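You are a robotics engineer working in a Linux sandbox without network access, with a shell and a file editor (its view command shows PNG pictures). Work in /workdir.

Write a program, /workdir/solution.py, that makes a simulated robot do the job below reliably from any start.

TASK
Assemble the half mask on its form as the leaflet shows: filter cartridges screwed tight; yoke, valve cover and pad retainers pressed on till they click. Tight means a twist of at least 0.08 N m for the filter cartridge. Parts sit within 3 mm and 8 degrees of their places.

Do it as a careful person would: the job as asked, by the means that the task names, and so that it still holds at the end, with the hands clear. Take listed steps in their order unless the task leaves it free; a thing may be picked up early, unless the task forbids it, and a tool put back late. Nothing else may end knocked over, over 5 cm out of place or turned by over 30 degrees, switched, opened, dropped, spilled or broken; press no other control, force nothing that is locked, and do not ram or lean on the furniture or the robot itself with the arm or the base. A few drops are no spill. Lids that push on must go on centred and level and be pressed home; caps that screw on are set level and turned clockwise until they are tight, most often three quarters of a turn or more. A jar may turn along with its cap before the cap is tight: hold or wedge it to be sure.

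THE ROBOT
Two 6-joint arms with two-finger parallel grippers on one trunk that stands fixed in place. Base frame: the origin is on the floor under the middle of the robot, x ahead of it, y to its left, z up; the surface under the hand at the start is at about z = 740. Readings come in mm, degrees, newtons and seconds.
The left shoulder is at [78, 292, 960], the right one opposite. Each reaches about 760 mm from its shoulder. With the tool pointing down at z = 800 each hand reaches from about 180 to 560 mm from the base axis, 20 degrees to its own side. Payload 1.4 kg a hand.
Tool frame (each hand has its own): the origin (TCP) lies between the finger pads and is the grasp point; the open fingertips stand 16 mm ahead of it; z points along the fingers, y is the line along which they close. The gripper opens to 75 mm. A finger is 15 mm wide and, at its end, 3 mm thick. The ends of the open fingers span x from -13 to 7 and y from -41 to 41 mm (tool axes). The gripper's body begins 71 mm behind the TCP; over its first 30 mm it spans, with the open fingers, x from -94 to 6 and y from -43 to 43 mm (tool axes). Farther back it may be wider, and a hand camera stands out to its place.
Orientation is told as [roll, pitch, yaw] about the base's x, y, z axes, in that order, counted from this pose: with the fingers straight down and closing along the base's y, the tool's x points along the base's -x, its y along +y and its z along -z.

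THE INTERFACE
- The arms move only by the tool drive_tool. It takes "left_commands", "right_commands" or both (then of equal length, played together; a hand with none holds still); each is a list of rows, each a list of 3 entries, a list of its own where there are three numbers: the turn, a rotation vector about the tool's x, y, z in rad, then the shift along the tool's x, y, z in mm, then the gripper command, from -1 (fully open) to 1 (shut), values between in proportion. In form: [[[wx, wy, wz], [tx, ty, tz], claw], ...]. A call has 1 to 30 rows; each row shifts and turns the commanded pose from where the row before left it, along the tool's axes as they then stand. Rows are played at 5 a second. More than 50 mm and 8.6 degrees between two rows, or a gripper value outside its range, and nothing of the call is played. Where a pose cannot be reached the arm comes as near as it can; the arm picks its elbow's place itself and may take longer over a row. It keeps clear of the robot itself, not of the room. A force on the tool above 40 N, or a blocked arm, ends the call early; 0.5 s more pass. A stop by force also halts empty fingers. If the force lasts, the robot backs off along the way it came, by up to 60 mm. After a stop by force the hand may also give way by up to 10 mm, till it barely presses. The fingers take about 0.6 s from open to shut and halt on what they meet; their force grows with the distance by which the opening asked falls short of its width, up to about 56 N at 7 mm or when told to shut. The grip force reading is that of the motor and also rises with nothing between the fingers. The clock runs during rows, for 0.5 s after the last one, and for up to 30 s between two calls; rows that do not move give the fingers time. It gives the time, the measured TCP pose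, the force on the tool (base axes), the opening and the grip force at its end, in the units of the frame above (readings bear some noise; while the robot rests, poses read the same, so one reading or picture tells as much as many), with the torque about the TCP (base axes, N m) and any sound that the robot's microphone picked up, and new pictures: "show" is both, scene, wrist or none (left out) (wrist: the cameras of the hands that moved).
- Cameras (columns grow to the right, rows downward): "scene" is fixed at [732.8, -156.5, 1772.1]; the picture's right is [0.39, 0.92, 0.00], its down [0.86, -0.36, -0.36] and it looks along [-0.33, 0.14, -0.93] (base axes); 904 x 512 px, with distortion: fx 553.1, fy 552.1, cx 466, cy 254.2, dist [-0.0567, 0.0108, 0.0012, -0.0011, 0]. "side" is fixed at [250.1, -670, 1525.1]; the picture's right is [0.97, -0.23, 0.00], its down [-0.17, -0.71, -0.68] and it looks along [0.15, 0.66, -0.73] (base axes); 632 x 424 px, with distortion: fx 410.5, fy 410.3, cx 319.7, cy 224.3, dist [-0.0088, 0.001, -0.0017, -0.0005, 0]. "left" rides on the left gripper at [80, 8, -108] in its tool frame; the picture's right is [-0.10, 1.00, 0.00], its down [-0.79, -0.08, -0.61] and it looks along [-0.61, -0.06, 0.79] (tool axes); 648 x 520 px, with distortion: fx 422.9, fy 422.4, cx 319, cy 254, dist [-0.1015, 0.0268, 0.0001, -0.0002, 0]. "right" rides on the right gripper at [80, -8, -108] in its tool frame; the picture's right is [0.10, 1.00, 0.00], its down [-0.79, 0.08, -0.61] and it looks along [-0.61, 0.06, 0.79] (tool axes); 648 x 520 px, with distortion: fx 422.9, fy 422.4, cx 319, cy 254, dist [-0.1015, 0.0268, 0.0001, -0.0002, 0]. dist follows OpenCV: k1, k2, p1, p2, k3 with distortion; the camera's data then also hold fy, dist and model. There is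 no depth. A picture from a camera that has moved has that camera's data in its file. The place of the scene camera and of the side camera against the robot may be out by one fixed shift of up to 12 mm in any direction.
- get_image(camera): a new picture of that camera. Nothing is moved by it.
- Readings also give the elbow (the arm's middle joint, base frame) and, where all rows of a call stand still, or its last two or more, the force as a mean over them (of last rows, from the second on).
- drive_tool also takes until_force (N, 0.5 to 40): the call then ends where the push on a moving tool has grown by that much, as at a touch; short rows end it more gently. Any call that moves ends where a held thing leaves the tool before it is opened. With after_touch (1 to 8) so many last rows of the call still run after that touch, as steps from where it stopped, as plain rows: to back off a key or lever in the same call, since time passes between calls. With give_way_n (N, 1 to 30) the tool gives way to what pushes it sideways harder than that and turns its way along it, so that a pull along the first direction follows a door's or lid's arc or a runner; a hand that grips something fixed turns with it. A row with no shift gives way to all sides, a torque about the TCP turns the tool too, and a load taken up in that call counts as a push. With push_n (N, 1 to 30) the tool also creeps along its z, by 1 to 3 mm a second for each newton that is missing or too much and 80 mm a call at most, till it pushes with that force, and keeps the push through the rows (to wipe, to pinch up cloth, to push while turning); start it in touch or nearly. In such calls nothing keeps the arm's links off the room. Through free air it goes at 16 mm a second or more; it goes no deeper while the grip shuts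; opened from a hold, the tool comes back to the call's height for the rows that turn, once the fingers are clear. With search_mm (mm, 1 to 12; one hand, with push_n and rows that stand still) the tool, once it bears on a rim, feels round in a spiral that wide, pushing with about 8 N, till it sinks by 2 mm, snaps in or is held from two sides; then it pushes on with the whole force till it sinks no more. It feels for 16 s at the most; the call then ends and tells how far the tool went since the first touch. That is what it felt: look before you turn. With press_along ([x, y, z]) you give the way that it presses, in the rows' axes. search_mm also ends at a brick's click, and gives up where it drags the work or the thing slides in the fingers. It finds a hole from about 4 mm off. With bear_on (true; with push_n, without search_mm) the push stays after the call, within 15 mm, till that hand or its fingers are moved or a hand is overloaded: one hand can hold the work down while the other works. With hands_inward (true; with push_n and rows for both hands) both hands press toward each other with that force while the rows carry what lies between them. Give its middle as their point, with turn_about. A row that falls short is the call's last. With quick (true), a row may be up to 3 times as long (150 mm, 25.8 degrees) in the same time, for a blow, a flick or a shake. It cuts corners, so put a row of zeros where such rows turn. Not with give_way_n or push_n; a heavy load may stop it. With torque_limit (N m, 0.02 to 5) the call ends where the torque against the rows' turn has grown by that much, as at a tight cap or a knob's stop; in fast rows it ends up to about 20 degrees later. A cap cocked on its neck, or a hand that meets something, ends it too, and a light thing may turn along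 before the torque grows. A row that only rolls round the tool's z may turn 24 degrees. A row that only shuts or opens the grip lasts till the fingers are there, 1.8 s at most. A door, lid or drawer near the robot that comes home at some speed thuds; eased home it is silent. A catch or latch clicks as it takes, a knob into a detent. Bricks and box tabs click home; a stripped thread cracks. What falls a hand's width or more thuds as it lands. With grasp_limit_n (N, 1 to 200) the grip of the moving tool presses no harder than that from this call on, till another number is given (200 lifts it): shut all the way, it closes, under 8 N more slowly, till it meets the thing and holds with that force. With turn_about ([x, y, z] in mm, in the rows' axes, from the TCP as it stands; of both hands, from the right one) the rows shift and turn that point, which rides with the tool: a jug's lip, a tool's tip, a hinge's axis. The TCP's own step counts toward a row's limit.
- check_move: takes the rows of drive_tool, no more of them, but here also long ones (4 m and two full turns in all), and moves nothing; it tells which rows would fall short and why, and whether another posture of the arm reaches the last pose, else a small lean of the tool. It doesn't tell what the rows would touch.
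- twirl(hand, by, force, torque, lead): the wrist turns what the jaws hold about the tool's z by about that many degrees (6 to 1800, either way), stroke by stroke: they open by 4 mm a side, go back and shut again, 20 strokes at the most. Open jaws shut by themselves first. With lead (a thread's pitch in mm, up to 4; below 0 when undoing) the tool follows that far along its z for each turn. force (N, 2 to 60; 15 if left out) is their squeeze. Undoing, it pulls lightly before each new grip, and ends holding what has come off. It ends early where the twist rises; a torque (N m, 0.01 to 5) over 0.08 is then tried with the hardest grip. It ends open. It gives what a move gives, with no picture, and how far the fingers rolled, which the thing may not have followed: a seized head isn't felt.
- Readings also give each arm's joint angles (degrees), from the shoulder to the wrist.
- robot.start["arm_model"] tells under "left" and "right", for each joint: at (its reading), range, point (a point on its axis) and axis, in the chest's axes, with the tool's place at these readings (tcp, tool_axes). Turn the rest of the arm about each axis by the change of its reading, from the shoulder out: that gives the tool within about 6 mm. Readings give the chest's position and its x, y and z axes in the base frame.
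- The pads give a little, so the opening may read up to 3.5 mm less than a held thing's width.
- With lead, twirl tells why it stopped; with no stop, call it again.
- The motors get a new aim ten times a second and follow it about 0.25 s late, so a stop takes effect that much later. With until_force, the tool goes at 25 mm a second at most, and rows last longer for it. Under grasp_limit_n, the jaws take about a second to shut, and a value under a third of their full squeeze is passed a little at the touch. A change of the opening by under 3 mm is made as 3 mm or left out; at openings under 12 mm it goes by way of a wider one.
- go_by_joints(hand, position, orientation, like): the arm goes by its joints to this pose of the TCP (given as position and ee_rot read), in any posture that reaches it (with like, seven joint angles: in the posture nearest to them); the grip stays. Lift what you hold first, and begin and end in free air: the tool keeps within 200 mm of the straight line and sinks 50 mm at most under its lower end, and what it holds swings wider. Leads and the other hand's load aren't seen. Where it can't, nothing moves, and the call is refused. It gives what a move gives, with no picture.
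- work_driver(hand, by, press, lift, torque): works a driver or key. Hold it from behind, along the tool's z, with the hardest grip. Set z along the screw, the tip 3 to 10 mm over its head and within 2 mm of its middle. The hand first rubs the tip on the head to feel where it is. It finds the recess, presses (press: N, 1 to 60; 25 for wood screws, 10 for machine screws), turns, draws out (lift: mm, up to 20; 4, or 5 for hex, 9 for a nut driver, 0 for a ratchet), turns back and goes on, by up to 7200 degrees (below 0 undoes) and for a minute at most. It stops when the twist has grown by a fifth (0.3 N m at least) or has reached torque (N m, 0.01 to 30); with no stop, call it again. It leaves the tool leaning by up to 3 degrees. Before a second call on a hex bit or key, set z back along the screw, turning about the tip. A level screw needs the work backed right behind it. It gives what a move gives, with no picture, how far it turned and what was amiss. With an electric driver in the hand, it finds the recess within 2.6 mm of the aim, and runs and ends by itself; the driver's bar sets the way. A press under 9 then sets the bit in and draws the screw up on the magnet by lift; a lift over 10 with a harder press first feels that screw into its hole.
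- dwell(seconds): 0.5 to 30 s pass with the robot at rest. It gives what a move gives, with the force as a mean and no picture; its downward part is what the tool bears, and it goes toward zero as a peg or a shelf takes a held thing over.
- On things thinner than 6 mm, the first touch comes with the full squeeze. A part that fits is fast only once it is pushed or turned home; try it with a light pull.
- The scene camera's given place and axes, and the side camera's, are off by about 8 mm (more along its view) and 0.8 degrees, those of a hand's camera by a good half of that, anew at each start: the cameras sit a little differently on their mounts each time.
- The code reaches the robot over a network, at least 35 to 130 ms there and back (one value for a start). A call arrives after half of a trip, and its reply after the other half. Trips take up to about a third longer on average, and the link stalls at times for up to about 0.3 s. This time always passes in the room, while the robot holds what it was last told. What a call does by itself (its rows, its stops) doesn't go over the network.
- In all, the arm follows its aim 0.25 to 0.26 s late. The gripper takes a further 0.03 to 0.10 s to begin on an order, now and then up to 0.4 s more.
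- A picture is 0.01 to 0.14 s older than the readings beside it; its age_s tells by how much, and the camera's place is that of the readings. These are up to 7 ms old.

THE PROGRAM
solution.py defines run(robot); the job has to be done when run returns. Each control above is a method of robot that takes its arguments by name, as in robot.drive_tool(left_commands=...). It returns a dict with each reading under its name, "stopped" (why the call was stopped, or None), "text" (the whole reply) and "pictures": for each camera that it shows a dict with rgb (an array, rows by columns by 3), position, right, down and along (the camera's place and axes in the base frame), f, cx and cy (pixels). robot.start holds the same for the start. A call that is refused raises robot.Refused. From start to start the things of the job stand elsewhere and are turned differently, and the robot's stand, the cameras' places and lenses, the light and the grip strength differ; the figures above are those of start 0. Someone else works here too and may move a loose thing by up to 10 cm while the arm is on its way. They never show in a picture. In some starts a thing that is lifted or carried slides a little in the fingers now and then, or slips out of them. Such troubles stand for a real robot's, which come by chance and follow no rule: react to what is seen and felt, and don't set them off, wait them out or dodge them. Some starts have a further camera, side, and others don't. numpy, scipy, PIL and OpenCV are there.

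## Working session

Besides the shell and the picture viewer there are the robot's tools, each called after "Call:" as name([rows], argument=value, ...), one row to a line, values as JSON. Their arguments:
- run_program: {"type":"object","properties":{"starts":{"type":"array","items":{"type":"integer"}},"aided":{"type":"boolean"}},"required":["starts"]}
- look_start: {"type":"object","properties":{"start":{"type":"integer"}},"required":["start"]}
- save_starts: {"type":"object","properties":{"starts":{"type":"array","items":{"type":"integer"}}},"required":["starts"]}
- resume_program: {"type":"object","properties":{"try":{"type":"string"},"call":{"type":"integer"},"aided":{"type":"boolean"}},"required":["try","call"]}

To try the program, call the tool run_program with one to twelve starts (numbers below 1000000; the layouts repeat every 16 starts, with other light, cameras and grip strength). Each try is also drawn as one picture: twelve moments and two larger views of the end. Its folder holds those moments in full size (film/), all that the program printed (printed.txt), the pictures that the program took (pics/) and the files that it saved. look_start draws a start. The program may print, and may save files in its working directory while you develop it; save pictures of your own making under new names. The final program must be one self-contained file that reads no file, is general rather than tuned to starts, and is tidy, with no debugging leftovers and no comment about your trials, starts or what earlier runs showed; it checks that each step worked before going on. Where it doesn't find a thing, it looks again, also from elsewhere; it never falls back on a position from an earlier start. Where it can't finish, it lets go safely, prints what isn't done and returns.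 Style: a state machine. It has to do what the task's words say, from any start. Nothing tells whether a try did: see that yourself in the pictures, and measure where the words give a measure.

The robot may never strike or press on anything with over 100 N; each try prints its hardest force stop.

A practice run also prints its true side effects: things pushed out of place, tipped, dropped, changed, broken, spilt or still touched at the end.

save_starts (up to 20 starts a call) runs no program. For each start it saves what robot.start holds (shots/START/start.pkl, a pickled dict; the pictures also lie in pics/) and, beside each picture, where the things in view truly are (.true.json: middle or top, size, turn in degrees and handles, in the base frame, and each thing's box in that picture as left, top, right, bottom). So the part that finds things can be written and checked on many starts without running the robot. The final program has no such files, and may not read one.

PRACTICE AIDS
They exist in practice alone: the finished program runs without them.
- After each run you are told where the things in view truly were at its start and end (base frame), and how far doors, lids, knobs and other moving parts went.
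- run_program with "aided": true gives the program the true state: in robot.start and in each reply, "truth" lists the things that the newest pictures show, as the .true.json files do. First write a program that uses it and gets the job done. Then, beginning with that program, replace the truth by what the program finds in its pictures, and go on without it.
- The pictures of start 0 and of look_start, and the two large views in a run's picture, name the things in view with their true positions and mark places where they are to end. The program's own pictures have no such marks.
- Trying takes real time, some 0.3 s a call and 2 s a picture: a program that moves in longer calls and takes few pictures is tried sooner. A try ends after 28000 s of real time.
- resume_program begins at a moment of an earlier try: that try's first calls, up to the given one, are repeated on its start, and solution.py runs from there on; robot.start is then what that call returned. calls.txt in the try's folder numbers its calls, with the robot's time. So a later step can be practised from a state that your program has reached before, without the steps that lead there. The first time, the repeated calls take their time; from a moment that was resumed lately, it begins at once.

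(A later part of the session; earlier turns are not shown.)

```bash
cd /workdir/dev; cat src/s90_job.py
```

```text
# ---------------------------------------------------------------- the job

def leaflet_seats(form):
    """The seats in the leaflet's order."""
    stand = Seat(FORM, None, (0, 0, 0), 0)
    stand.part = form
    mask = Seat(FACEPIECE, stand, (0, 0, PLATE[2]), 16, within=1.2)
    sides = [PORTS["left"], PORTS["right"]]
    cartridges = [Seat(CARTRIDGE, mask, (*port, 57.7), 9, rest=6, within=0.5, screwed=True) for port in sides]
    return [mask,
            Seat(YOKE, mask, (*LUG, 52), 10.1, rest=1.2, yaw=90, within=0.6, span=21, leans=tuple(range(-20, 21, 4))),
            Seat(OUTLET, mask, (*PORTS["chin"], 62.6), 4.1),
            *[Seat(INLET, mask, (*port, 62.6), 4.1) for port in sides],
            Seat(COVER, mask, (*PORTS["chin"], 58.4), 8.3, rest=1.2, span=10),
            *cartridges,
            *[Seat(PAD, cartridge, (0, 0, 32), 4, within=0.8) for cartridge in cartridges],
            *[Seat(RETAINER, cartridge, (0, 0, 31.8), 5, rest=1.2, span=10) for cartridge in cartridges]]


State = enum.Enum("State", ["SURVEY", "CALIBRATE", "CHOOSE", "HUNT", "DRAG", "FETCH", "PRESENT", "RELEASE", "STAGE",
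                            "OFFER", "INSPECT", "RETAKE", "PRESS", "SCREW", "RECOVER", "FINISH", "END"])


class Job:
    """The state machine. Each state is a method that gives the next state; a Trouble leads to RECOVER."""

    PATIENCE = 10  # troubles at one seat, after which the job is given up

    def __init__(self, robot):
        self.robot, self.mishaps = robot, (Trouble, ValueError, robot.Refused)
        parts = [FACEPIECE, YOKE, OUTLET, INLET, INLET, COVER] + 2 * [CARTRIDGE, PAD, RETAINER]
        self.bench = Bench(robot, [FORM, LEAFLET, *parts, BOWL])
        self.seats = leaflet_seats(self.bench.all(FORM)[0])
        self.state, self.calibrated, self.hunted, self.shaken = State.SURVEY, False, False, False
        self.arm, self.thing, self.carry, self.clicked = None, None, None, False

    @property
    def seat(self):
        return next((seat for seat in self.seats if not seat.done), None)

    def step(self):
        try:
            self.state = getattr(self, self.state.name.lower())()
        except self.mishaps as trouble:
            print(f"{self.state.name}: {trouble}")
            if self.seat is None or self.seat.troubles >= self.PATIENCE + 3:
                self.state = State.FINISH
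            else:
                self.seat.troubles += 1
                self.state, self.shaken = State.RECOVER, self.shaken or self.state is State.OFFER

    # ---- finding the parts

    def survey(self):
        """After a trouble, a part that does not show plainly is left to the hunt, unless that has just failed."""
        bench, kind = self.bench, self.seat.kind
        if self.calibrated and self.seat.troubles and not self.hunted:
            bench.survey([], wary=kind)
        else:
            bench.survey([kind] if bench.all(FORM, "fixed") else [FORM, kind])
        if not bench.all(FORM, "fixed"):
            raise Trouble("the form is not to be seen")
        self.hunted = False
        return State.CHOOSE if self.calibrated else State.CALIBRATE

    def calibrate(self):
        """Each hand looks at the form from several sides, which tells its camera's place and its joints' offsets.
        All else builds on these fits, so they have to be good ones."""
        bench, form, ready = self.bench, self.bench.all(FORM)[0], set()
        for arm, (turn, distance) in itertools.product(bench.arms.values(), ((0, 290), (-35, 270), (35, 250))):
            view = bench.look_at(arm, raised(form.place, 20)[:3, 3], turn, distance)
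            fit = view and arm.eye_found and bench.fit(arm, view, form)
            if fit and fit.count > 100 and fit.score > 0.78 - 0.05 * self.seat.troubles:
                bench.take_in(arm, view, form, fit)
                bench.see_loose(arm, view)
                ready.add(arm)
        if len(ready) < len(bench.arms):
            raise Trouble("a hand does not see the form well")
        self.calibrated = True
        return State.SURVEY

    def choose(self):
        bench, seat = self.bench, self.seat
        if seat is None or seat.troubles >= self.PATIENCE or seat.rounds >= 4 * self.PATIENCE:
            return State.FINISH
        seat.rounds += 1
        if seat.part:
            return State.INSPECT
        strays = bench.all(seat.kind, "stray") or bench.all(BOWL, "loose", "stray")
        plans = [(plan_rescue(bench, thing), thing) for thing in strays] or self.clearings()
        if not plans and bench.all(seat.kind, "missing") and not self.hunted:
            return State.HUNT
        if not plans and self.shaken:
            self.doubt_unfastened()
            return State.CHOOSE
        plans = plans or [(plan_carry(bench, thing, seat), thing) for thing in bench.all(seat.kind, "loose")]
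        if not plans:
            raise Trouble(f"no {seat.kind.name} is to be seen")
        self.carry, self.thing = max(plans, key=lambda plan: plan[0].score)
        if self.carry.score < -90:
            return State.DRAG
        self.arm = bench.use(self.carry.arm)
        return State.FETCH

    def clearings(self):
        """Carries for the parts that stand close behind the form, where the mask would shut them in."""
        if self.seat.kind is not FACEPIECE or self.seat.troubles > 2:
            return []
        others = [t for t in self.bench.things if t.state == "loose" and t.kind is not FACEPIECE]
        offsets = [(t.place - self.seat.place)[:2, 3] for t in others]
        behind = [thing for thing, (x, y) in zip(others, offsets) if x > 60 and np.hypot(x, y) < 160]
        plans = [(plan_clearing(self.bench, thing), thing) for thing in behind]
        return [(carry, thing) for carry, thing in plans if carry.score > -90]

    def doubt_unfastened(self):
        """After a mishap, the valves and pads that nothing holds down yet are to be inspected again."""
        self.shaken = False
        for seat in self.seats:
            if seat.done and seat.kind.softness:
                seat.done = any(other.done and (other.span or other.screwed) and other.base is seat.base
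                                and np.allclose(other.local[:2, 3], seat.local[:2, 3]) for other in self.seats)

    def hunt(self):
        """Look for a lost part. One that was lost over its seat may have dropped into place."""
        seat, thing = self.seat, self.bench.all(self.seat.kind, "missing")[0]
        seat.troubles, self.shaken, last = seat.troubles + 1, True, thing.place
        if seat.hold and np.hypot(*(last - seat.place)[:2, 3]) < 30:
            self.arm, seat.part = seat.hold[0], thing
            if self.seated(seat.rest + 2.2):
                self.clicked = "snap" in self.arm.heard
                return State.INSPECT
            seat.part = None
            thing.stands(last, 50, state="missing")
        self.hunted = not (seat.kind is FACEPIECE and self.bench.hunt_bowl() or self.bench.hunt(thing))
        return State.CHOOSE

    # ---- carrying

    def find_again(self):
        """See the chosen part from nearby; tells whether it still lies as it was planned for."""
        thing, planned = self.thing, self.thing.place
        if not self.bench.see_anew(self.arm, self.arm.view(), thing):
            self.bench.disbelieve(thing)
            raise Trouble(f"the {thing.kind.name} is not where it was")
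        return np.all(np.less(apart(planned, thing.place), 6))

    def drag(self):
        """Draw a part that no grip reaches over the table, with the shut fingertips behind it."""
        bench, thing = self.bench, self.thing
        plan = None if any(arm.load for arm in bench.arms.values()) else plan_drag(bench, thing)
        if plan is None:
            bench.disbelieve(thing)
            raise Trouble(f"the {thing.kind.name} seems to be out of reach")
        arm, T, shift = plan
        self.arm, touch = bench.use(arm), inv(thing.place) @ T
        arm.grip(75)
        bench.approach(arm, T, thing.kind.height + 35)
        if not self.find_again():
            return State.CHOOSE
        T = thing.place @ touch
        arm.grip(0, grasp_limit_n=10)
        arm.settle(raised(T, thing.kind.height + 2), TIP, 1.5, 2.5, tries=3)
        for goal, speed in ((T, 3), (moved(T, shift), 5), (moved(T, shift - 8 * unit(shift)), 3)):
            arm.move(goal, speed, free=False)
        arm.move(raised(arm.seen_tool(), 25), speed=6)
        thing.state = "missing"
        self.seat.troubles += 1
        return State.SURVEY

    def fetch(self):
        bench, arm, thing = self.bench, self.arm, self.thing
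        kind, grip, width, stray = thing.kind, self.carry.grip, self.carry.width, thing.state == "stray"
        over, flat = kind.height - kind.level + stray * 0.3 * width, np.clip(140 - lean_of(thing.place @ grip), 0, 18)
        arm.grip(opening(width))
        thing.bad_grips.append(thing.place @ grip)
        bench.approach(arm, thing.place @ grip, over + 45 - flat)
        if not self.find_again():
            thing.bad_grips.pop()
            return State.CHOOSE
        for height in (over + 8, 0, 0, 0, 0):
            if apart(arm.seen_tool(), thing.place @ grip)[0] < 1.5:
                break
            within, level = (2.5, 3.0) if height else (1.0, 1.3)
            arm.settle(raised(thing.place @ grip, height), within=within, level=level, tries=4)
            thing.loosen(0.3)
            if not bench.see(arm, arm.view(), thing) and height:
                raise Trouble(f"the {kind.name} is not where it was")
        if kind.ledge:
            arm.grip(width + 3)
            arm.move(thing.place @ raised(grip, -kind.ledge), speed=2, free=False)
        arm.take(thing, grip, width)
        thing.bad_grips.clear()
        if bench.other(arm).load:
            return State.RELEASE
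        arm.move(raised(arm.seen_tool(), 25), speed=8)
        if kind is BOWL:
            return State.PRESENT
        bench.see_load(arm, arm.view())
        return State.OFFER if self.carry.spot is None and not stray else State.STAGE

    def present(self):
        """Roll the overturned facepiece over in the air, so that the other hand can take it by a port."""
        bench, arm = self.bench, self.arm
        bench.travel(arm, plan_handover(bench, arm))
        bench.all(FACEPIECE)[0].stands(arm.tool @ arm.in_hand @ OVERTURN, 8, 8, "stray")
        return State.CHOOSE

    def release(self):
        """The hand that held the facepiece out lets go of it and withdraws."""
        bench, arm, giver = self.bench, self.arm, self.bench.other(self.arm)
        giver.load.state = "missing"
        giver.let_go(20)
        arm.move(raised(arm.seen_tool(), 25), speed=5)
        giver.move(giver.seen_tool() @ pose(-WITHDRAWAL * Z), speed=10)
        bench.park(giver)
        bench.see_load(arm, arm.view())
        return State.STAGE

    def stage(self):
        """Set the held part down on the table, to be gripped anew. One that is not upright yet is looked for again."""
        bench, arm, thing = self.bench, self.arm, self.arm.load
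        rest = plan_rest(bench, arm, plan_spot(bench, arm) if self.carry.spot is None else self.carry.spot)
        if rest is None:
            raise Trouble(f"the {thing.kind.name} cannot be set down")
        bench.approach(arm, rest @ inv(arm.in_hand), 22)
        bench.see_load(arm, arm.view())
        arm.move(raised(rest, -4) @ inv(arm.in_hand), speed=3, free=False)
        place = arm.seen_tool() @ arm.in_hand
        arm.relax()
        arm.let_go(16)
        thing.stands(upright((*place[:2, 3], bench.room.table), yaw_of(place)), 2.5)
        arm.move(raised(arm.seen_tool(), 28), speed=5)
        if lean_of(place) > 20:
            thing.state, self.hunted = "missing", False
        else:
            bench.see_anew(arm, arm.view(), thing)
        return State.CHOOSE

    def sight(self, sunk=False):
        """The held part's pose against its seat, both from one picture. A sunk part may be hidden, as may the form."""
        bench, arm, seat = self.bench, self.arm, self.seat
        for _ in range(3):
            view = arm.view()
            base, load = bench.see(arm, view, seat.base.part), bench.see_load(arm, view)
            if (base or seat.base.kind is FORM) and (load or sunk):
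                return inv(seat.place) @ arm.seen_tool() @ arm.in_hand
            seat.base.part.loosen(2, 3 if seat.screwed else 0.5)
        raise Trouble(f"the {seat.kind.name} or its seat is not to be seen")

    def align(self, stance, height):
        """Bring the held part to rest right over its seat. A cartridge that its thread has caught stays there."""
        arm, seat = self.arm, self.seat
        for tries in range(9):
            arm.settle(raised(seat.place, height) @ stance @ inv(arm.in_hand), arm.in_hand[:3, 3], seat.within, 2.0)
            miss = self.sight()[:3, 3] - raised(stance, height)[:3, 3]
            if seat.screwed and miss[2] < seat.mouth - height:
                return arm.move(raised(arm.seen_tool(), -12), speed=3, free=False)
            if np.hypot(*miss[:2]) < seat.within + 0.04 * tries and abs(miss[2]) < 2.8:
                return
        raise Trouble(f"the {seat.kind.name} does not come to rest over its seat")

    def lower(self, stance):
        """Come down on the seat, less far if the part leans; gives None if it went in, else how it lies.
        One that snaps on may feel for its way."""
        arm, seat = self.arm, self.seat
        sunk = min(seat.mouth - 2.0, seat.rest + 4 + 0.25 * lean_of(stance))
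        height = seat.rest - 2.5 + 0.018 * lean_of(stance) ** 2
        arm.move(raised(seat.place, height) @ stance @ inv(arm.in_hand), speed=3, free=False)
        lie = self.sight(sunk=True)
        if lie[2, 3] > sunk and seat.span:
            arm.feel_for_seat()
            lie = self.sight(sunk=True)
            if sunk < lie[2, 3] < seat.mouth - 2:
                arm.move(raised(arm.seen_tool(), seat.rest - lie[2, 3]), speed=2, free=False)
                lie = self.sight(sunk=True)
        return None if lie[2, 3] < sunk else lie

    def offer(self):
        """Put the held part on its seat. A cartridge is let go just over its thread, so that nothing jolts the mask."""
        bench, arm, seat = self.bench, self.arm, self.seat
        stance = plan_stance(bench, arm, seat.place, [seat.base.part], seat.leans)
        if stance is None:
            raise Trouble(f"the {seat.kind.name} lies badly in the hand")
        seat.base.part.loosen(0.5, 0.2)
        seat.hold, arm.heard = (arm, stance @ inv(arm.in_hand), self.carry.width), ""
        bench.approach(arm, seat.place @ stance @ inv(arm.in_hand), seat.mouth + 20)
        if seat.screwed:
            arm.grip(0, grasp_limit_n=10)
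        self.sight()
        for _ in range(6):
            self.align(stance, seat.mouth + (7.5 if seat.screwed else 5))
            stuck = None if seat.screwed else self.lower(stance)
            if stuck is None:
                break
            off_the_rim = np.clip(12 * (stuck[:2, 2] - stance[:2, 2]), -0.7, 0.7)
            stance[:2, 3] = np.clip(stance[:2, 3] + off_the_rim, -1.4, 1.4)
            arm.move(raised(arm.seen_tool(), 12), speed=4)
        else:
            raise Trouble(f"the {seat.kind.name} does not go on")
        for _ in range(3 * (seat.kind is PAD)):
            sunk = seat.mouth + 0.5 - apply(inv(seat.place) @ arm.seen_tool(), TIP)[2]
            if sunk > 0:
                arm.move(raised(arm.seen_tool(), sunk + 0.6), speed=1.5, free=False)
        seat.part, seat.hold = arm.load, (arm, stance @ inv(arm.in_hand), self.carry.width)
        if not seat.screwed:
            arm.relax()
        arm.let_go(5 if seat.screwed or seat.kind.softness else 11)
        seat.part.stands(raised(seat.place, seat.rest), 1, 2, "fixed")
        if seat.screwed:
            arm.grip(68)
        arm.move(raised(arm.seen_tool(), 25), speed=4)
        self.clicked = "snap" in arm.heard
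        return State.INSPECT

    # ---- checking and fastening

    def measure(self, seat, arm, view):
        """A placed part's offset from its seat, both from one picture; None if either does not show.
        The outline of a valve or a pad is too like that of its empty seat, so it must also hide that seat."""
        kind = seat.kind
        seat.base.part.loosen(0.5, 0.2)
        seat.part.stands(raised(seat.place, seat.rest / 2), 1.5, 1 + seat.rest / 2, "fixed")
        base = self.bench.see(arm, view, seat.base.part)
        if not base or kind.softness and laid_bare(view, seat.base.kind.shape, base.T, kind.shape, seat.local) > 0.6:
            return None
        part = self.bench.see(arm, view, seat.part)
        return part and inv(base.T @ seat.local) @ part.T

    def seated(self, height, aside=2.5):
        """Whether the part is seen at most that far over and beside its seat; in doubt, from elsewhere too."""
        arm, seat = self.arm, self.seat
        for turn in (None, 0, 35, -35):
            view = arm.view() if turn is None else self.bench.look_at(arm, seat.place[:3, 3], turn, 210)
            lie = view and self.measure(seat, arm, view)
            if lie is not None and np.hypot(*lie[:2, 3]) < aside and lie[2, 3] < height:
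                return True
        return False

    def inspect(self):
        seat = self.seat
        self.arm = self.bench.use(seat.hold[0])
        may_lean = seat.kind is YOKE and seat.troubles % 2 == 0
        if not (self.seated(6.5, 3.5) if may_lean else self.seated(seat.rest + 2.2)):
            return State.RETAKE
        if seat.screwed or seat.span:
            return State.SCREW if seat.screwed else State.PRESS
        seat.done = True
        return State.CHOOSE

    def retake(self):
        """Grip a part that lies askew on its seat as it was held before, and lift it off to begin anew."""
        bench, seat = self.bench, self.seat
        (arm, grip, width), part, seat.part = seat.hold, seat.part, None
        print(f"The {seat.kind.name} is not on its seat.")
        seat.troubles += 1
        self.arm, self.shaken, part.state = bench.use(arm), True, "missing"
        arm.grip(opening(width))
        bench.approach(arm, seat.place @ grip, 45)
        bench.see(arm, arm.view(), seat.base.part)
        part.stands(raised(seat.place, seat.rest + 2.5), 2, 2, "missing")
        arm.settle(part.place @ grip, within=1.2, level=2.0, tries=3)
        arm.take(part, grip, width)
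        if seat.screwed:
            arm.move(turned(arm.seen_tool(), Z * 25 * DEG, part.place[:3, 3]), speed=10, free=False)
        arm.move(raised(arm.seen_tool(), 25), speed=4)
        bench.see_load(arm, arm.view())
        return State.RECOVER

    def press(self):
        """Push with the fingertips, ever harder, till the part clicks. A second attempt ends in a short, hard push."""
        bench, seat = self.bench, self.seat
        part, height = seat.part, seat.kind.height + seat.rest
        beneath = [seat.base.part] + [s.part for s in self.seats if s.base is seat.base]
        facing = yaw_of(seat.base.part.place) if seat.kind.period else None
        arm, axes = plan_push(bench, apply(seat.place, Z * height), seat.span, beneath, facing)
        self.arm = bench.use(arm)

        def at(rise):
            return pose(apply(seat.place, Z * (height + rise)) - axes @ TIP, axes)

        hover = 5 + 1.8 * max(apply(inv(seat.place), part.place[:3, 3])[2] - seat.rest - 0.7, 0)
        arm.grip(seat.span)
        bench.approach(arm, at(0), hover + 11)
        for _ in range(2):
            if not bench.see(arm, arm.view(), seat.base.part):
                raise Trouble(f"the seat of the {seat.kind.name} is not to be seen")
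            arm.settle(at(hover), TIP, 1.0, 2.5)
        arm.heard = ""
        arm.move(at(-1), speed=3, free=False)
        T, force, stop = at(-1), 0, None
        slant, aims = (9, (6, 11, 15, 18, 34)) if seat.pressed else (5, (6, 10, 13, 16, 19, 22, 25, 30))
        way, seat.pressed = -Z + np.tan(slant * DEG) * unit((T[:3, 3] - waist(arm.hand)) * (1, 1, 0)), True
        for aim in aims:
            stop, force = arm.work([(T, way * f) for f in np.linspace(force, aim, 4)[1:]], TIP), aim
            if stop or "snap" in arm.heard or self.clicked and force > 12:
                break
        if not stop:
            arm.work([(T, way * f) for f in np.linspace(force, 0, 8)[1:]], TIP)
        arm.move(at(25))
        self.clicked |= "snap" in arm.heard
        if not self.clicked or not self.seated(2.2):
            raise Trouble(f"the {seat.kind.name} did not click home")
        seat.done = True
        return State.CHOOSE

    def screw(self):
        """Turn a cartridge clockwise, stroke by stroke, till the twist stops the hand twice at the same place."""
        bench, seat = self.bench, self.seat
        part = seat.part
        arm, tilt, first, last = plan_strokes(bench, part)
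        self.arm, home = bench.use(arm), part.kind.grip(0, 0, 0, tilt)
        point = apply(inv(home), 28 * Z)

        def at(azimuth):
            return upright(part.place[:3, 3], azimuth) @ home

        def stroke():
            start = yaw_of(arm.seen_tool() @ inv(home))
            arm.grip(0, grasp_limit_n=12)
            if abs(arm.width - part.kind.widths[0] + 1.5) > 5:
                raise Trouble("the fingers did not meet the cartridge")
            azimuths = start + (last - start) * eased(int(abs(last - start) / 3.6) + 1)
            arm.work([(at(start), -Z * force) for force in (2, 4)], point)
            stop = arm.work([(at(azimuth), -4 * Z) for azimuth in azimuths], point, torque_limit=0.25)
            end = yaw_of(arm.seen_tool() @ inv(home))
            if not stop:
                arm.work([(at(end), -Z * force) for force in (2, 0)], point)
            arm.grip(68)
            back = end + (first - end) * eased(int(abs(first - end) / 6) + 2)
            arm.follow(joints_for(arm.hand, inv(arm.drift) @ np.array([at(azimuth) for azimuth in back])))
            return start - end, stop

        arm.grip(68)
        bench.approach(arm, at(first), 28)
        turned_by, stops = 0.0, 0
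        while stops < 2:
            part.loosen(0.5, 1)
            if not bench.see(arm, arm.view(), part) or turned_by > 1300:
                raise Trouble("the cartridge does not draw down its thread")
            arm.settle(at(first), within=1.0, level=2.0, tries=3)
            angle, stop = stroke()
            turned_by, stops = turned_by + angle, (stops + 1 if angle < 25 else 1) if stop else 0
        arm.move(raised(arm.seen_tool(), 28), speed=6)
        if not self.seated(2.0):
            raise Trouble("the cartridge is stuck over its seat")
        seat.done = True
        return State.CHOOSE

    # ---- troubles and the end

    def recover(self):
        """Back off; a part that is still in a hand goes down on the table."""
        bench = self.bench
        if self.arm and not self.arm.load:
            self.arm.grip(min(75, self.arm.width + 12))
            bench.back_off(self.arm)
        for arm in bench.arms.values():
            if arm.load:
                self.arm, self.carry = bench.use(arm), Carry()
                bench.back_off(arm)
                if arm.load.kind is BOWL:
                    bench.all(FACEPIECE)[0].state = "missing"
                return State.STAGE
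        return State.SURVEY

    def finish(self):
        for seat in self.seats:
            if not seat.done:
                print(f"Not done: the {seat.kind.name} is not fitted.")
        for arm in self.bench.arms.values():
            try:
                if arm.load:
                    arm.let_go(12)
                self.bench.back_off(arm)
                self.bench.park(arm)
            except self.mishaps as trouble:
                print(f"The {arm.hand} hand stays where it is: {trouble}")
        return State.END


def run(robot):
    job = Job(robot)
    while job.state is not State.END:
        job.step()
```

```bash
cd /workdir/dev; cat src/s70_bench.py
```

```text
# ---------------------------------------------------------------- looking, reaching and carrying

class Bench:
    """The two arms at the table, with everything that is known to stand on it."""

    STAND = [(0, 0, 0, 168, 435, 12, 872), (60, 300, 0, 0, 0, 50, 1010), (60, -300, 0, 0, 0, 50, 1010)]
    CRUISE = 82.0

    def __init__(self, robot, kinds):
        self.robot, self.room = robot, Map()
        readings = dict(robot.start)
        self.arms = {hand: Arm(robot, readings, self.room, hand) for hand in SIDE}
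        self.things, self.clutter, self.mirages = [Thing(kind, self.room) for kind in kinds], None, []
        self.extent = {hand: 420.0 for hand in SIDE}
        self.openness = self.read_table(self.scene(robot.start)).openness()

    def all(self, kind, *states):
        return [thing for thing in self.things if thing.kind is kind and (thing.state in states or not states)]

    def other(self, arm):
        return next(other for other in self.arms.values() if other is not arm)

    # ---- free space

    def lumps(self, without=()):
        """All obstacles. There may be a wall wherever the table is not known to go on."""
        walls = [(500, side * (self.extent[hand] + 175), 0, 900, 200, 0, 3000) for hand, side in SIDE.items()]
        things = [t.kind.lumps_at(t.place) for t in self.things if t.standing and t not in without]
        return np.vstack(self.STAND + walls + (self.clutter or []) + things)

    def room_for(self, arm, poses, width, without=(), load=None):
        """Clearance (mm) of the hand, and of what it holds, at each pose. The fingertips may come down to the table.
        The other arm counts while it holds something; else it is parked."""
        points, other, lumps = hand_points(arm.hand, width), self.other(arm), self.lumps(without)
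        spheres = carried(poses, points if load is None else np.vstack([points, load]))
        if other.load:
            balls = arm_balls(other.hand, other.q, other.width)
            lumps = np.vstack([lumps, [(x, y, 0, 0, 0, radius, z + radius) for x, y, z, radius in balls]])
        middle, size = poses[:, :2, 3].mean(0), np.ptp(poses[:, :2, 3], axis=0).max() + 260
        near = np.hypot(*(lumps[:, :2] - middle).T) < size + np.hypot(*lumps[:, 3:5].T) + lumps[:, 5]
        lumps = np.vstack([self.STAND, lumps[near]])
        batches = np.array_split(spheres, len(poses) // 60 + 1)
        gaps = np.concatenate([clearances(batch, lumps).min(-1) for batch in batches])
        upper = points[:, 2] < -30
        return np.minimum(gaps, (spheres[:, :len(points)][:, upper, 2] - points[upper, 3]).min(-1) - self.room.table)

    def comfort(self, arm, poses, width, without=(), rise=30.0):
        """How well an arm takes each pose and comes down to it; below zero where it cannot."""
        above = poses.copy()
        above[:, 2, 3] += rise
        free = np.minimum(arm.slack(poses), arm.slack(above) + 1.5) - 2
        score, fit = np.full(len(poses), -99.0), free > 0
        if fit.any():
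            gap = np.minimum(*[self.room_for(arm, some[fit], width, without) for some in (poses, above)]) - 3
            least, roll = np.minimum(free[fit], gap * 1.5), joints_for(arm.hand, poses[fit])[:, 5]
            score[fit] = np.where(least > 0, 1 + 14 * np.tanh(least / 14) + 4 * np.exp(-(roll / 60) ** 2), -99)
        return score

    def way(self, arm, T, without=(), speed=40.0):
        """Joint angles that lead to a pose: up, over at a safe height, and down. None if there is no free way."""
        start, load = arm.tool, arm.load_points()
        points = np.vstack([hand_points(arm.hand, arm.width), load])

        def via(end, height, inward):
            spheres = carried(end, points)
            lift = Z * max(0.0, self.room.table + height - (spheres[:, 2] - spheres[:, 3]).min())
            out = unit((end[:3, 3] - waist(arm.hand)) * (1, 1, 0))
            options = [turned(moved(end, lift - out * inward), np.cross(out, Z) * lean * DEG, end[:3, 3] + lift)
                       for lean in (0, 15, 30)]
            options += [moved(end, lift - out * back) for back in (15, 30, 60, 100)]
            return next((V for V in options if arm.slack(V) > 0.5), None)

        best = (-np.inf, None)
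        for height, inward in itertools.product((self.CRUISE, 125, 160, 200), (0, -40, 50)):
            first, last = via(start, height, inward), via(T, height, inward)
            if first is None or last is None:
                continue
            qa, qb = joints_for(arm.hand, first), joints_for(arm.hand, last)
            length = max(apart(first, last)[0], 5 * np.abs(qb - qa).max())
            over = qa + (qb - qa) * eased(int(length / speed * 1.3) + 1)[:, None]
            up = arm.line(start, first, 25)
            path = np.vstack([up, over, arm.line(last, T, 25)])
            if np.isnan(path).any():
                continue
            poses = np.array([chain(arm.hand, q)[0] for q in path])
            if arm.slack(poses).min() < min(0, arm.slack(start) - 1, arm.slack(T) - 1):
                continue
            ends = self.room_for(arm, np.array([start, T]), arm.width, without, load)
            wanted = np.min([gap - 2 + 0.15 * np.linalg.norm(poses[:, :3, 3] - end[:3, 3], axis=1)
                             for gap, end in zip(ends, (start, T))], 0)
            spheres = carried(poses[len(up):][:len(over)], points)
            margin = min((self.room_for(arm, poses, arm.width, without, load) - np.minimum(wanted, 22)).min(),
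                         (spheres[..., 2] - spheres[..., 3]).min() - self.room.table - self.CRUISE + 10)
            best = better(best, (margin, path))
            if margin >= 0:
                break
        return best[1] if best[0] > -8 else None

    def travel(self, arm, T):
        way = self.way(arm, T)
        if way is None:
            raise Trouble("there is no free way")
        arm.go(way)

    def approach(self, arm, T, height):
        """Travel to a height over a pose, or as near to that height as the arm reaches."""
        heights = [h for h in np.linspace(height, min(height, 20), 8) if arm.slack(raised(T, h)) > 0.5]
        if not heights:
            raise Trouble("a pose is out of reach")
        self.travel(arm, raised(T, heights[0]))

    def back_off(self, arm):
        """Rise from whatever the hand may touch."""
        arm.drift = np.eye(4)
        heights = [h for h in (30, 20, 10) if arm.slack(raised(arm.tool, h)) > 0]
        if heights and (arm.tool[2, 3] < self.room.table + 150 or self.other(arm).load):
            arm.move(raised(arm.tool, heights[0]), speed=6)

    def park(self, arm, aside=390):
        T = pose((225, min(aside, self.extent[arm.hand] - 125) * SIDE[arm.hand], 960), leaning(0, 5))
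        if apart(arm.tool, T)[0] > 25:
            self.travel(arm, T)

    def use(self, arm):
        """An arm, with the other one out of its way unless it has something to hand over."""
        if not self.other(arm).load:
            self.park(self.other(arm))
        return arm

    def nearest_arm(self, point):
        return self.arms["left" if point[1] > 0 else "right"]

    def look_at(self, arm, point, turn=0.0, distance=300.0):
        """Bring a hand's camera to face a point from about that far, and take a picture; None if it cannot."""
        bearing = bearing_of(point - waist(arm.hand))
        options = [(leaning(bearing + turn * k, tilt), distance * far)
                   for far in (1, 1.2, 1.5) for k in (1, 0.5, 0) for tilt in (5, 15, 25, -10, -25)]
        sightline = np.array([-0.45, 0, 0.89])
        poses = np.array([pose(point - R @ (arm.eye[:3, 3] + far * sightline), R) for R, far in options])
        usable = (arm.slack(poses) > 6) & (self.room_for(arm, poses, 75) > 25) & (poses[:, 2, 3] > self.room.table + 95)
        self.use(arm).grip(75)
        way = next((way for way in (self.way(arm, T) for T in poses[usable][:4]) if way is not None), None)
        if way is None:
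            return None
        arm.go(way)
        return arm.view()

    # ---- sight

    def hiders(self, view, arm, thing, T):
        """Other things that may stand between the camera and a thing at T (camera frame)."""
        back = inv(arm.seen_tool() @ view.tool)
        others = [(t.kind, back @ t.place) for t in self.things
                  if t is not thing and t.standing and t.kind.shape.solids]
        if arm.load and arm.load is not thing:
            others.append((arm.load.kind, inv(view.tool) @ arm.in_hand))

        def in_the_way(kind, place):
            (a, ra), (b, rb) = [(apply(P, k.middle), np.hypot(k.radius, k.height / 2))
                                for k, P in ((kind, place), (thing.kind, T))]
            da, db = np.linalg.norm(a), np.linalg.norm(b)
            return da - ra < db + rb and np.arccos(np.clip(a @ b / da / db, -1, 1)) < ra / da + rb / db

        return [(kind.shape, place) for kind, place in others if in_the_way(kind, place)]

    def fit(self, arm, view, thing, turn=0.0):
        """Fit a thing in a hand's picture, near where the map has it."""
        T, S, _ = self.room.predict(view, thing.slot)
        if thing.state == "stray":
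            T, S = T @ thing.lean, S + spread(T @ thing.lean, 0, (5, 5, 0))
        search = int(np.clip(3 * np.sqrt(S[3, 3] + S[4, 4]) * view.focal[0] / max(T[2, 3], 60), 6, 70))
        hiders, guess, attempts = self.hiders(view, arm, thing, T), T @ upright((0, 0, 0), turn), [(0, (7, 4, 3))]
        if search > 25:
            attempts += [(far, (22, 16, 11, 7, 4, 3)) for far in ((0, -0.1, 0.1) if thing.kind is FORM else (0,))]
        return best_fit(Fit(view, thing.kind.shape, guess, S, search, hiders, moved(guess, far * T[:3, 3]), reaches)
                        for far, reaches in attempts)

    def see(self, arm, view, thing):
        """A good fit of a thing, which is also taken in; else None."""
        fit = self.fit(arm, view, thing)
        partly_covered = thing.state == "fixed" and thing.kind.radius > 25
        if fit.score < (0.42 if partly_covered else 0.55) or fit.count < 20 or fit.surprise > 6:
            return None
        self.take_in(arm, view, thing, fit)
        return fit

    def take_in(self, arm, view, thing, fit):
        """Correct the map and the arm's drift by a fit."""
        if thing.state == "stray":
            thing.stands(self.room.camera(view) @ fit.T, 3, 3, "stray")
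        else:
            self.room.learn(view, thing.slot, fit)
        arm.drift = thing.place @ inv(fit.T) @ inv(self.room.camera(view))

    def see_anew(self, arm, view, thing):
        """See a loose thing that may have been shifted a little, or whose turn may have been misjudged."""
        thing.loosen(4)
        if thing.kind.period and thing.standing and self.fit(arm, view, thing).score < 0.62:
            place = thing.place
            thing.stands(place, 10)
            scores = {}
            turns = np.arange(-thing.kind.period / 2, thing.kind.period / 2, 15)
            for turn in sorted(turns, key=lambda turn: (abs(wrap(turn, 90)) > 20, abs(turn))):
                scores[turn] = self.fit(arm, view, thing, turn).score
                if scores[turn] > 0.68:
                    break
            thing.stands(place @ upright((0, 0, 0), max(scores, key=scores.get)), 10)
        return self.see(arm, view, thing)

    def see_loose(self, arm, view):
        """See the loose things that stand well inside a picture, the largest first."""
        for thing in sorted((t for t in self.things if t.state == "loose"), key=lambda t: -t.kind.radius):
            seen = apply(inv(self.room.camera(view)) @ thing.place, circle(0.7 * thing.kind.radius, 0))
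            if view.shows(seen).mean() > 0.7 and seen[:, 2].mean() < 450:
                self.see(arm, view, thing)

    def see_load(self, arm, view):
        """Fit the held thing, which tells how it lies in the hand. If it fits poorly it may have slid;
        a slide along the line of sight, which a picture tells least well, has to fit much better."""
        kind, back, found = arm.load.kind, inv(view.tool), []
        before = back @ arm.in_hand
        hiders = self.hiders(view, arm, arm.load, before)
        for wide, (T, shift, turn) in enumerate(((back @ arm.gripped, 0.7, 2), (before, 2, 5), (before, 5, 10))):
            S = spread(T, shift, np.multiply((1, 1, bool(kind.period)), turn))
            reaches = (12, 8, 5, 3) if wide else (7, 4, 3)
            fits = [Fit(view, shape, T, S, int(7 * shift), hiders, before, reaches) for shape in arm.shapes]
            fit, shape = max(zip(fits, arm.shapes), key=lambda pair: pair[0].score)
            if fit.count >= 15 and fit.score > 0.5:
                deeper = abs(np.linalg.norm(fit.T[:3, 3]) - np.linalg.norm(before[:3, 3]))
                found.append((fit.score - 0.06 * wide - 0.025 * deeper, wide, fit, shape))
                if not wide and fit.score > 0.62 and fit.surprise < 3:
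                    break
        if not found:
            return None
        _, wide, fit, shape = better(*found)
        arm.in_hand, arm.shapes = view.tool @ fit.T, [shape]
        if wide:
            arm.gripped = arm.in_hand
        return fit

    # ---- finding

    def scene(self, reply):
        """The scene camera's picture in a reply, with the arms marked."""
        picture = Picture(reply["pictures"]["scene"])
        picture.pose = stepped(picture.pose, self.room.state[Map.SCENE])
        for arm in self.arms.values():
            picture.mask_balls(arm_balls(arm.hand, arm.q, arm.width))
        return picture

    def read_table(self, picture):
        survey = Survey(picture, self.room.table)
        self.extent = {hand: max(far, self.extent[hand]) for hand, far in survey.extent().items()}
        return survey

    def pictures(self):
        """Ever more pictures of the table: the scene camera's with the arms here and there, then the hands'."""
        for aside in (390, 170):
            for arm in self.arms.values():
                self.park(arm, aside)
            yield self.scene(self.robot.get_image(camera="scene"))
        yield from self.hand_views()

    def hand_views(self, first=()):
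        """The hands' pictures of the `first` (point, turn, distance), then of the whole table."""
        table = [(np.array([x, y, self.room.table]), 0, 380) for y in (420, 140, -140, -420) for x in (360, 620)]
        for point, turn, distance in [*first, *table]:
            view = self.look_at(self.nearest_arm(point), point, turn, distance)
            if view:
                view.pose = self.room.camera(view)
                yield view

    def survey(self, needed, wary=None):
        """Find the things that are not fixed yet; look on from elsewhere while one of the `needed` kinds is short.
        A part of the kind `wary` may have overturned, so only plain sightings count for it."""
        sought = [t for t in self.things if t.state in ("missing", "loose", "stray") and t.kind is not BOWL]
        kinds, sightings, first = list(dict.fromkeys(t.kind for t in sought)), [], None
        for count, picture in enumerate(self.pictures()):
            survey = self.read_table(picture)
            sightings = distinct(sightings + [s for s in survey.find(kinds) if self.believable(s, s.kind is wary)])
            first = first or survey
            sure = [s.kind for s in sightings if s.score > (0.45, 0.3, 0.25)[min(count, 2)]]
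            if all(sure.count(k) >= sum(t.kind is k for t in sought) for k in (needed if count else kinds)):
                break
        for kind in kinds:
            things = [t for t in sought if t.kind is kind]
            self.assign(things, [s for s in sightings if s.kind is kind][:len(things)])
        self.openness = first.openness()
        if self.clutter is None:
            standing = [t for t in self.things if t.standing]
            self.clutter = first.clutter(standing)
            for hand, side in SIDE.items():
                self.extent[hand] = max([self.extent[hand]] + [side * t.place[1, 3] + 130 for t in standing])

    def disbelieve(self, thing):
        """Give up a thing's place: what was sighted there may be something else."""
        self.mirages.append((thing.kind, thing.place[:3, 3]))
        thing.state = "missing"

    def believable(self, sighting, wary):
        at = sighting.place[:3, 3]
        fixtures = [t for t in self.things if t.state == "fixed" and t.kind in (FORM, LEAFLET)]
        known = any(apart(t.place, sighting.place)[0] < 12 for t in self.all(sighting.kind, "loose"))
        mirages = sum(kind is sighting.kind and np.linalg.norm(spot - at) < 25 for kind, spot in self.mirages)
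        doubtful = wary and not known and (sighting.score < 0.4 or mirages)
        return mirages < 2 and not doubtful and not any(covers(t.kind, t.place, at) for t in fixtures)

    def assign(self, things, sightings):
        """Things that are sighted where the map has them stay; the others take the remaining sightings."""
        for thing in list(things):
            same = [s for s in sightings if thing.standing and apart(s.place, thing.place)[0] < 12]
            if same:
                things.remove(thing)
                sightings.remove(same[0])
        for thing, sighting in itertools.zip_longest(things, sightings):
            if sighting is None:
                thing.state = "missing"
            else:
                by_hand = sighting.picture.tool is not None
                state = "fixed" if thing.kind in (FORM, LEAFLET) else "loose"
                thing.stands(sighting.place, 12 if by_hand else 4, state=state)
                if not by_hand:
                    self.room.tie_to_scene(thing.slot, sighting.picture.pose)

    # ---- finding a part that has fallen

    def hunt(self, thing):
        """Look for a part in any pose, first where it was last known."""
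        kind, last = thing.kind, np.minimum(thing.place[:3, 3], (np.inf, np.inf, self.room.table + 50))
        clues = self.clues(kind, self.scene(self.robot.get_image(camera="scene")), last)
        likely = [(point, turn, 250) for turn in (0, 40) for point in [*clues[:1], last, *clues[1:3]]]
        for view in self.hand_views(likely):
            arm = self.arms[view.hand]
            for clue in self.clues(kind, view, last):
                score, place = self.fit_anyhow(arm, view, thing, clue)
                middle = apply(place, kind.middle)
                if score >= 0.55 and self.possible(kind, middle, middle):
                    if self.confirm(arm, thing, place):
                        return True
                    break
        thing.stands(pose(last), 50, state="missing")
        return False

    def hunt_bowl(self):
        """Look for the facepiece lying upside down."""
        for picture in self.pictures():
            for sighting in distinct(Survey(picture, self.room.table).find([BOWL]))[:1]:
                if self.confirm(self.nearest_arm(sighting.place[:3, 3]), self.all(BOWL)[0], sighting.place):
                    return True
        return False

    def confirm(self, arm, thing, place):
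        """Whether a close look from another side also shows a thing in a pose. It is then stray, or loose again."""
        view = self.look_at(arm, apply(place, thing.kind.middle), -30, max(200, 4 * thing.kind.radius))
        thing.stands(place, 10, 8, "stray")
        if not (view and self.see(arm, view, thing)):
            thing.state = "missing"
        elif lean_of(thing.place) < 6 and thing.place[2, 3] < self.room.table + 5:
            thing.stands(upright((*thing.place[:2, 3], self.room.table), yaw_of(thing.place)), 4)
        return thing.state != "missing"

    def clues(self, kind, picture, last):
        """Where a part's middle may be: on a patch of table that is no longer bare, or under a patch of its colour."""
        survey, eye, found = Survey(picture, self.room.table), picture.pose[:3, 3], []
        patches = sorted(survey.seeds(kind, "other", 40), key=lambda seed: np.linalg.norm(seed - last))
        coloured = (survey.seeds(kind, "magenta") if kind is CARTRIDGE else []) + survey.seeds(kind)
        for seeds, most in ((patches, 2), (coloured, 4)):
            for seed in seeds:
                line = seed + np.arange(160, -50, -2)[:, None] * (eye - seed) / (eye - seed)[2]
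                gaps, heights = clearances(np.c_[line, np.zeros(len(line))], self.lumps()), line[:, 2] - self.room.table
                middle = line[np.argmax(np.minimum(gaps, heights) < 0.45 * kind.height)]
                alone = gaps[heights > 0].min() > 0.5 * kind.radius and np.linalg.norm(seed - last) < 400
                new = len(found) < most and all(np.linalg.norm(middle - other) > kind.radius for other in found)
                if new and (alone or seeds is coloured) and self.possible(kind, middle, line):
                    found.append(middle)
        return found

    def possible(self, kind, middle, line):
        """Whether a part's middle can be there: not in another thing or on the leaflet, nor in line with a twin."""
        off_leaflet = all(level_gaps(middle, LEAFLET.lumps_at(t.place)) > 3 for t in self.all(LEAFLET, "fixed"))
        twins = [apply(t.place, kind.middle) for t in self.all(kind, "loose", "fixed")]
        alone = all(np.linalg.norm(line - twin, axis=-1).min() > kind.radius for twin in twins)
        room = min(clearances(np.r_[middle, 0], self.lumps()), middle[2] - kind.middle[2] - self.room.table)
        return off_leaflet and alone and room > -8

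    def fit_anyhow(self, arm, view, thing, middle):
        """The best score and pose of a part that lies in any way near a point; in doubt it is right side up."""
        kind, back, found = thing.kind, inv(view.pose), []
        for place in kind.tumbles(middle):
            T = back @ place
            S = spread(T, 12, (12, 12, 12 * bool(kind.period)))
            fit = Fit(view, kind.shape, T, S, 40, self.hiders(view, arm, thing, T), reaches=(16, 10, 6, 4, 3))
            found.append(((fit.score - 0.0004 * lean_of(view.pose @ fit.T)) * (fit.count > 30), view.pose @ fit.T))
        return better(*found)
```

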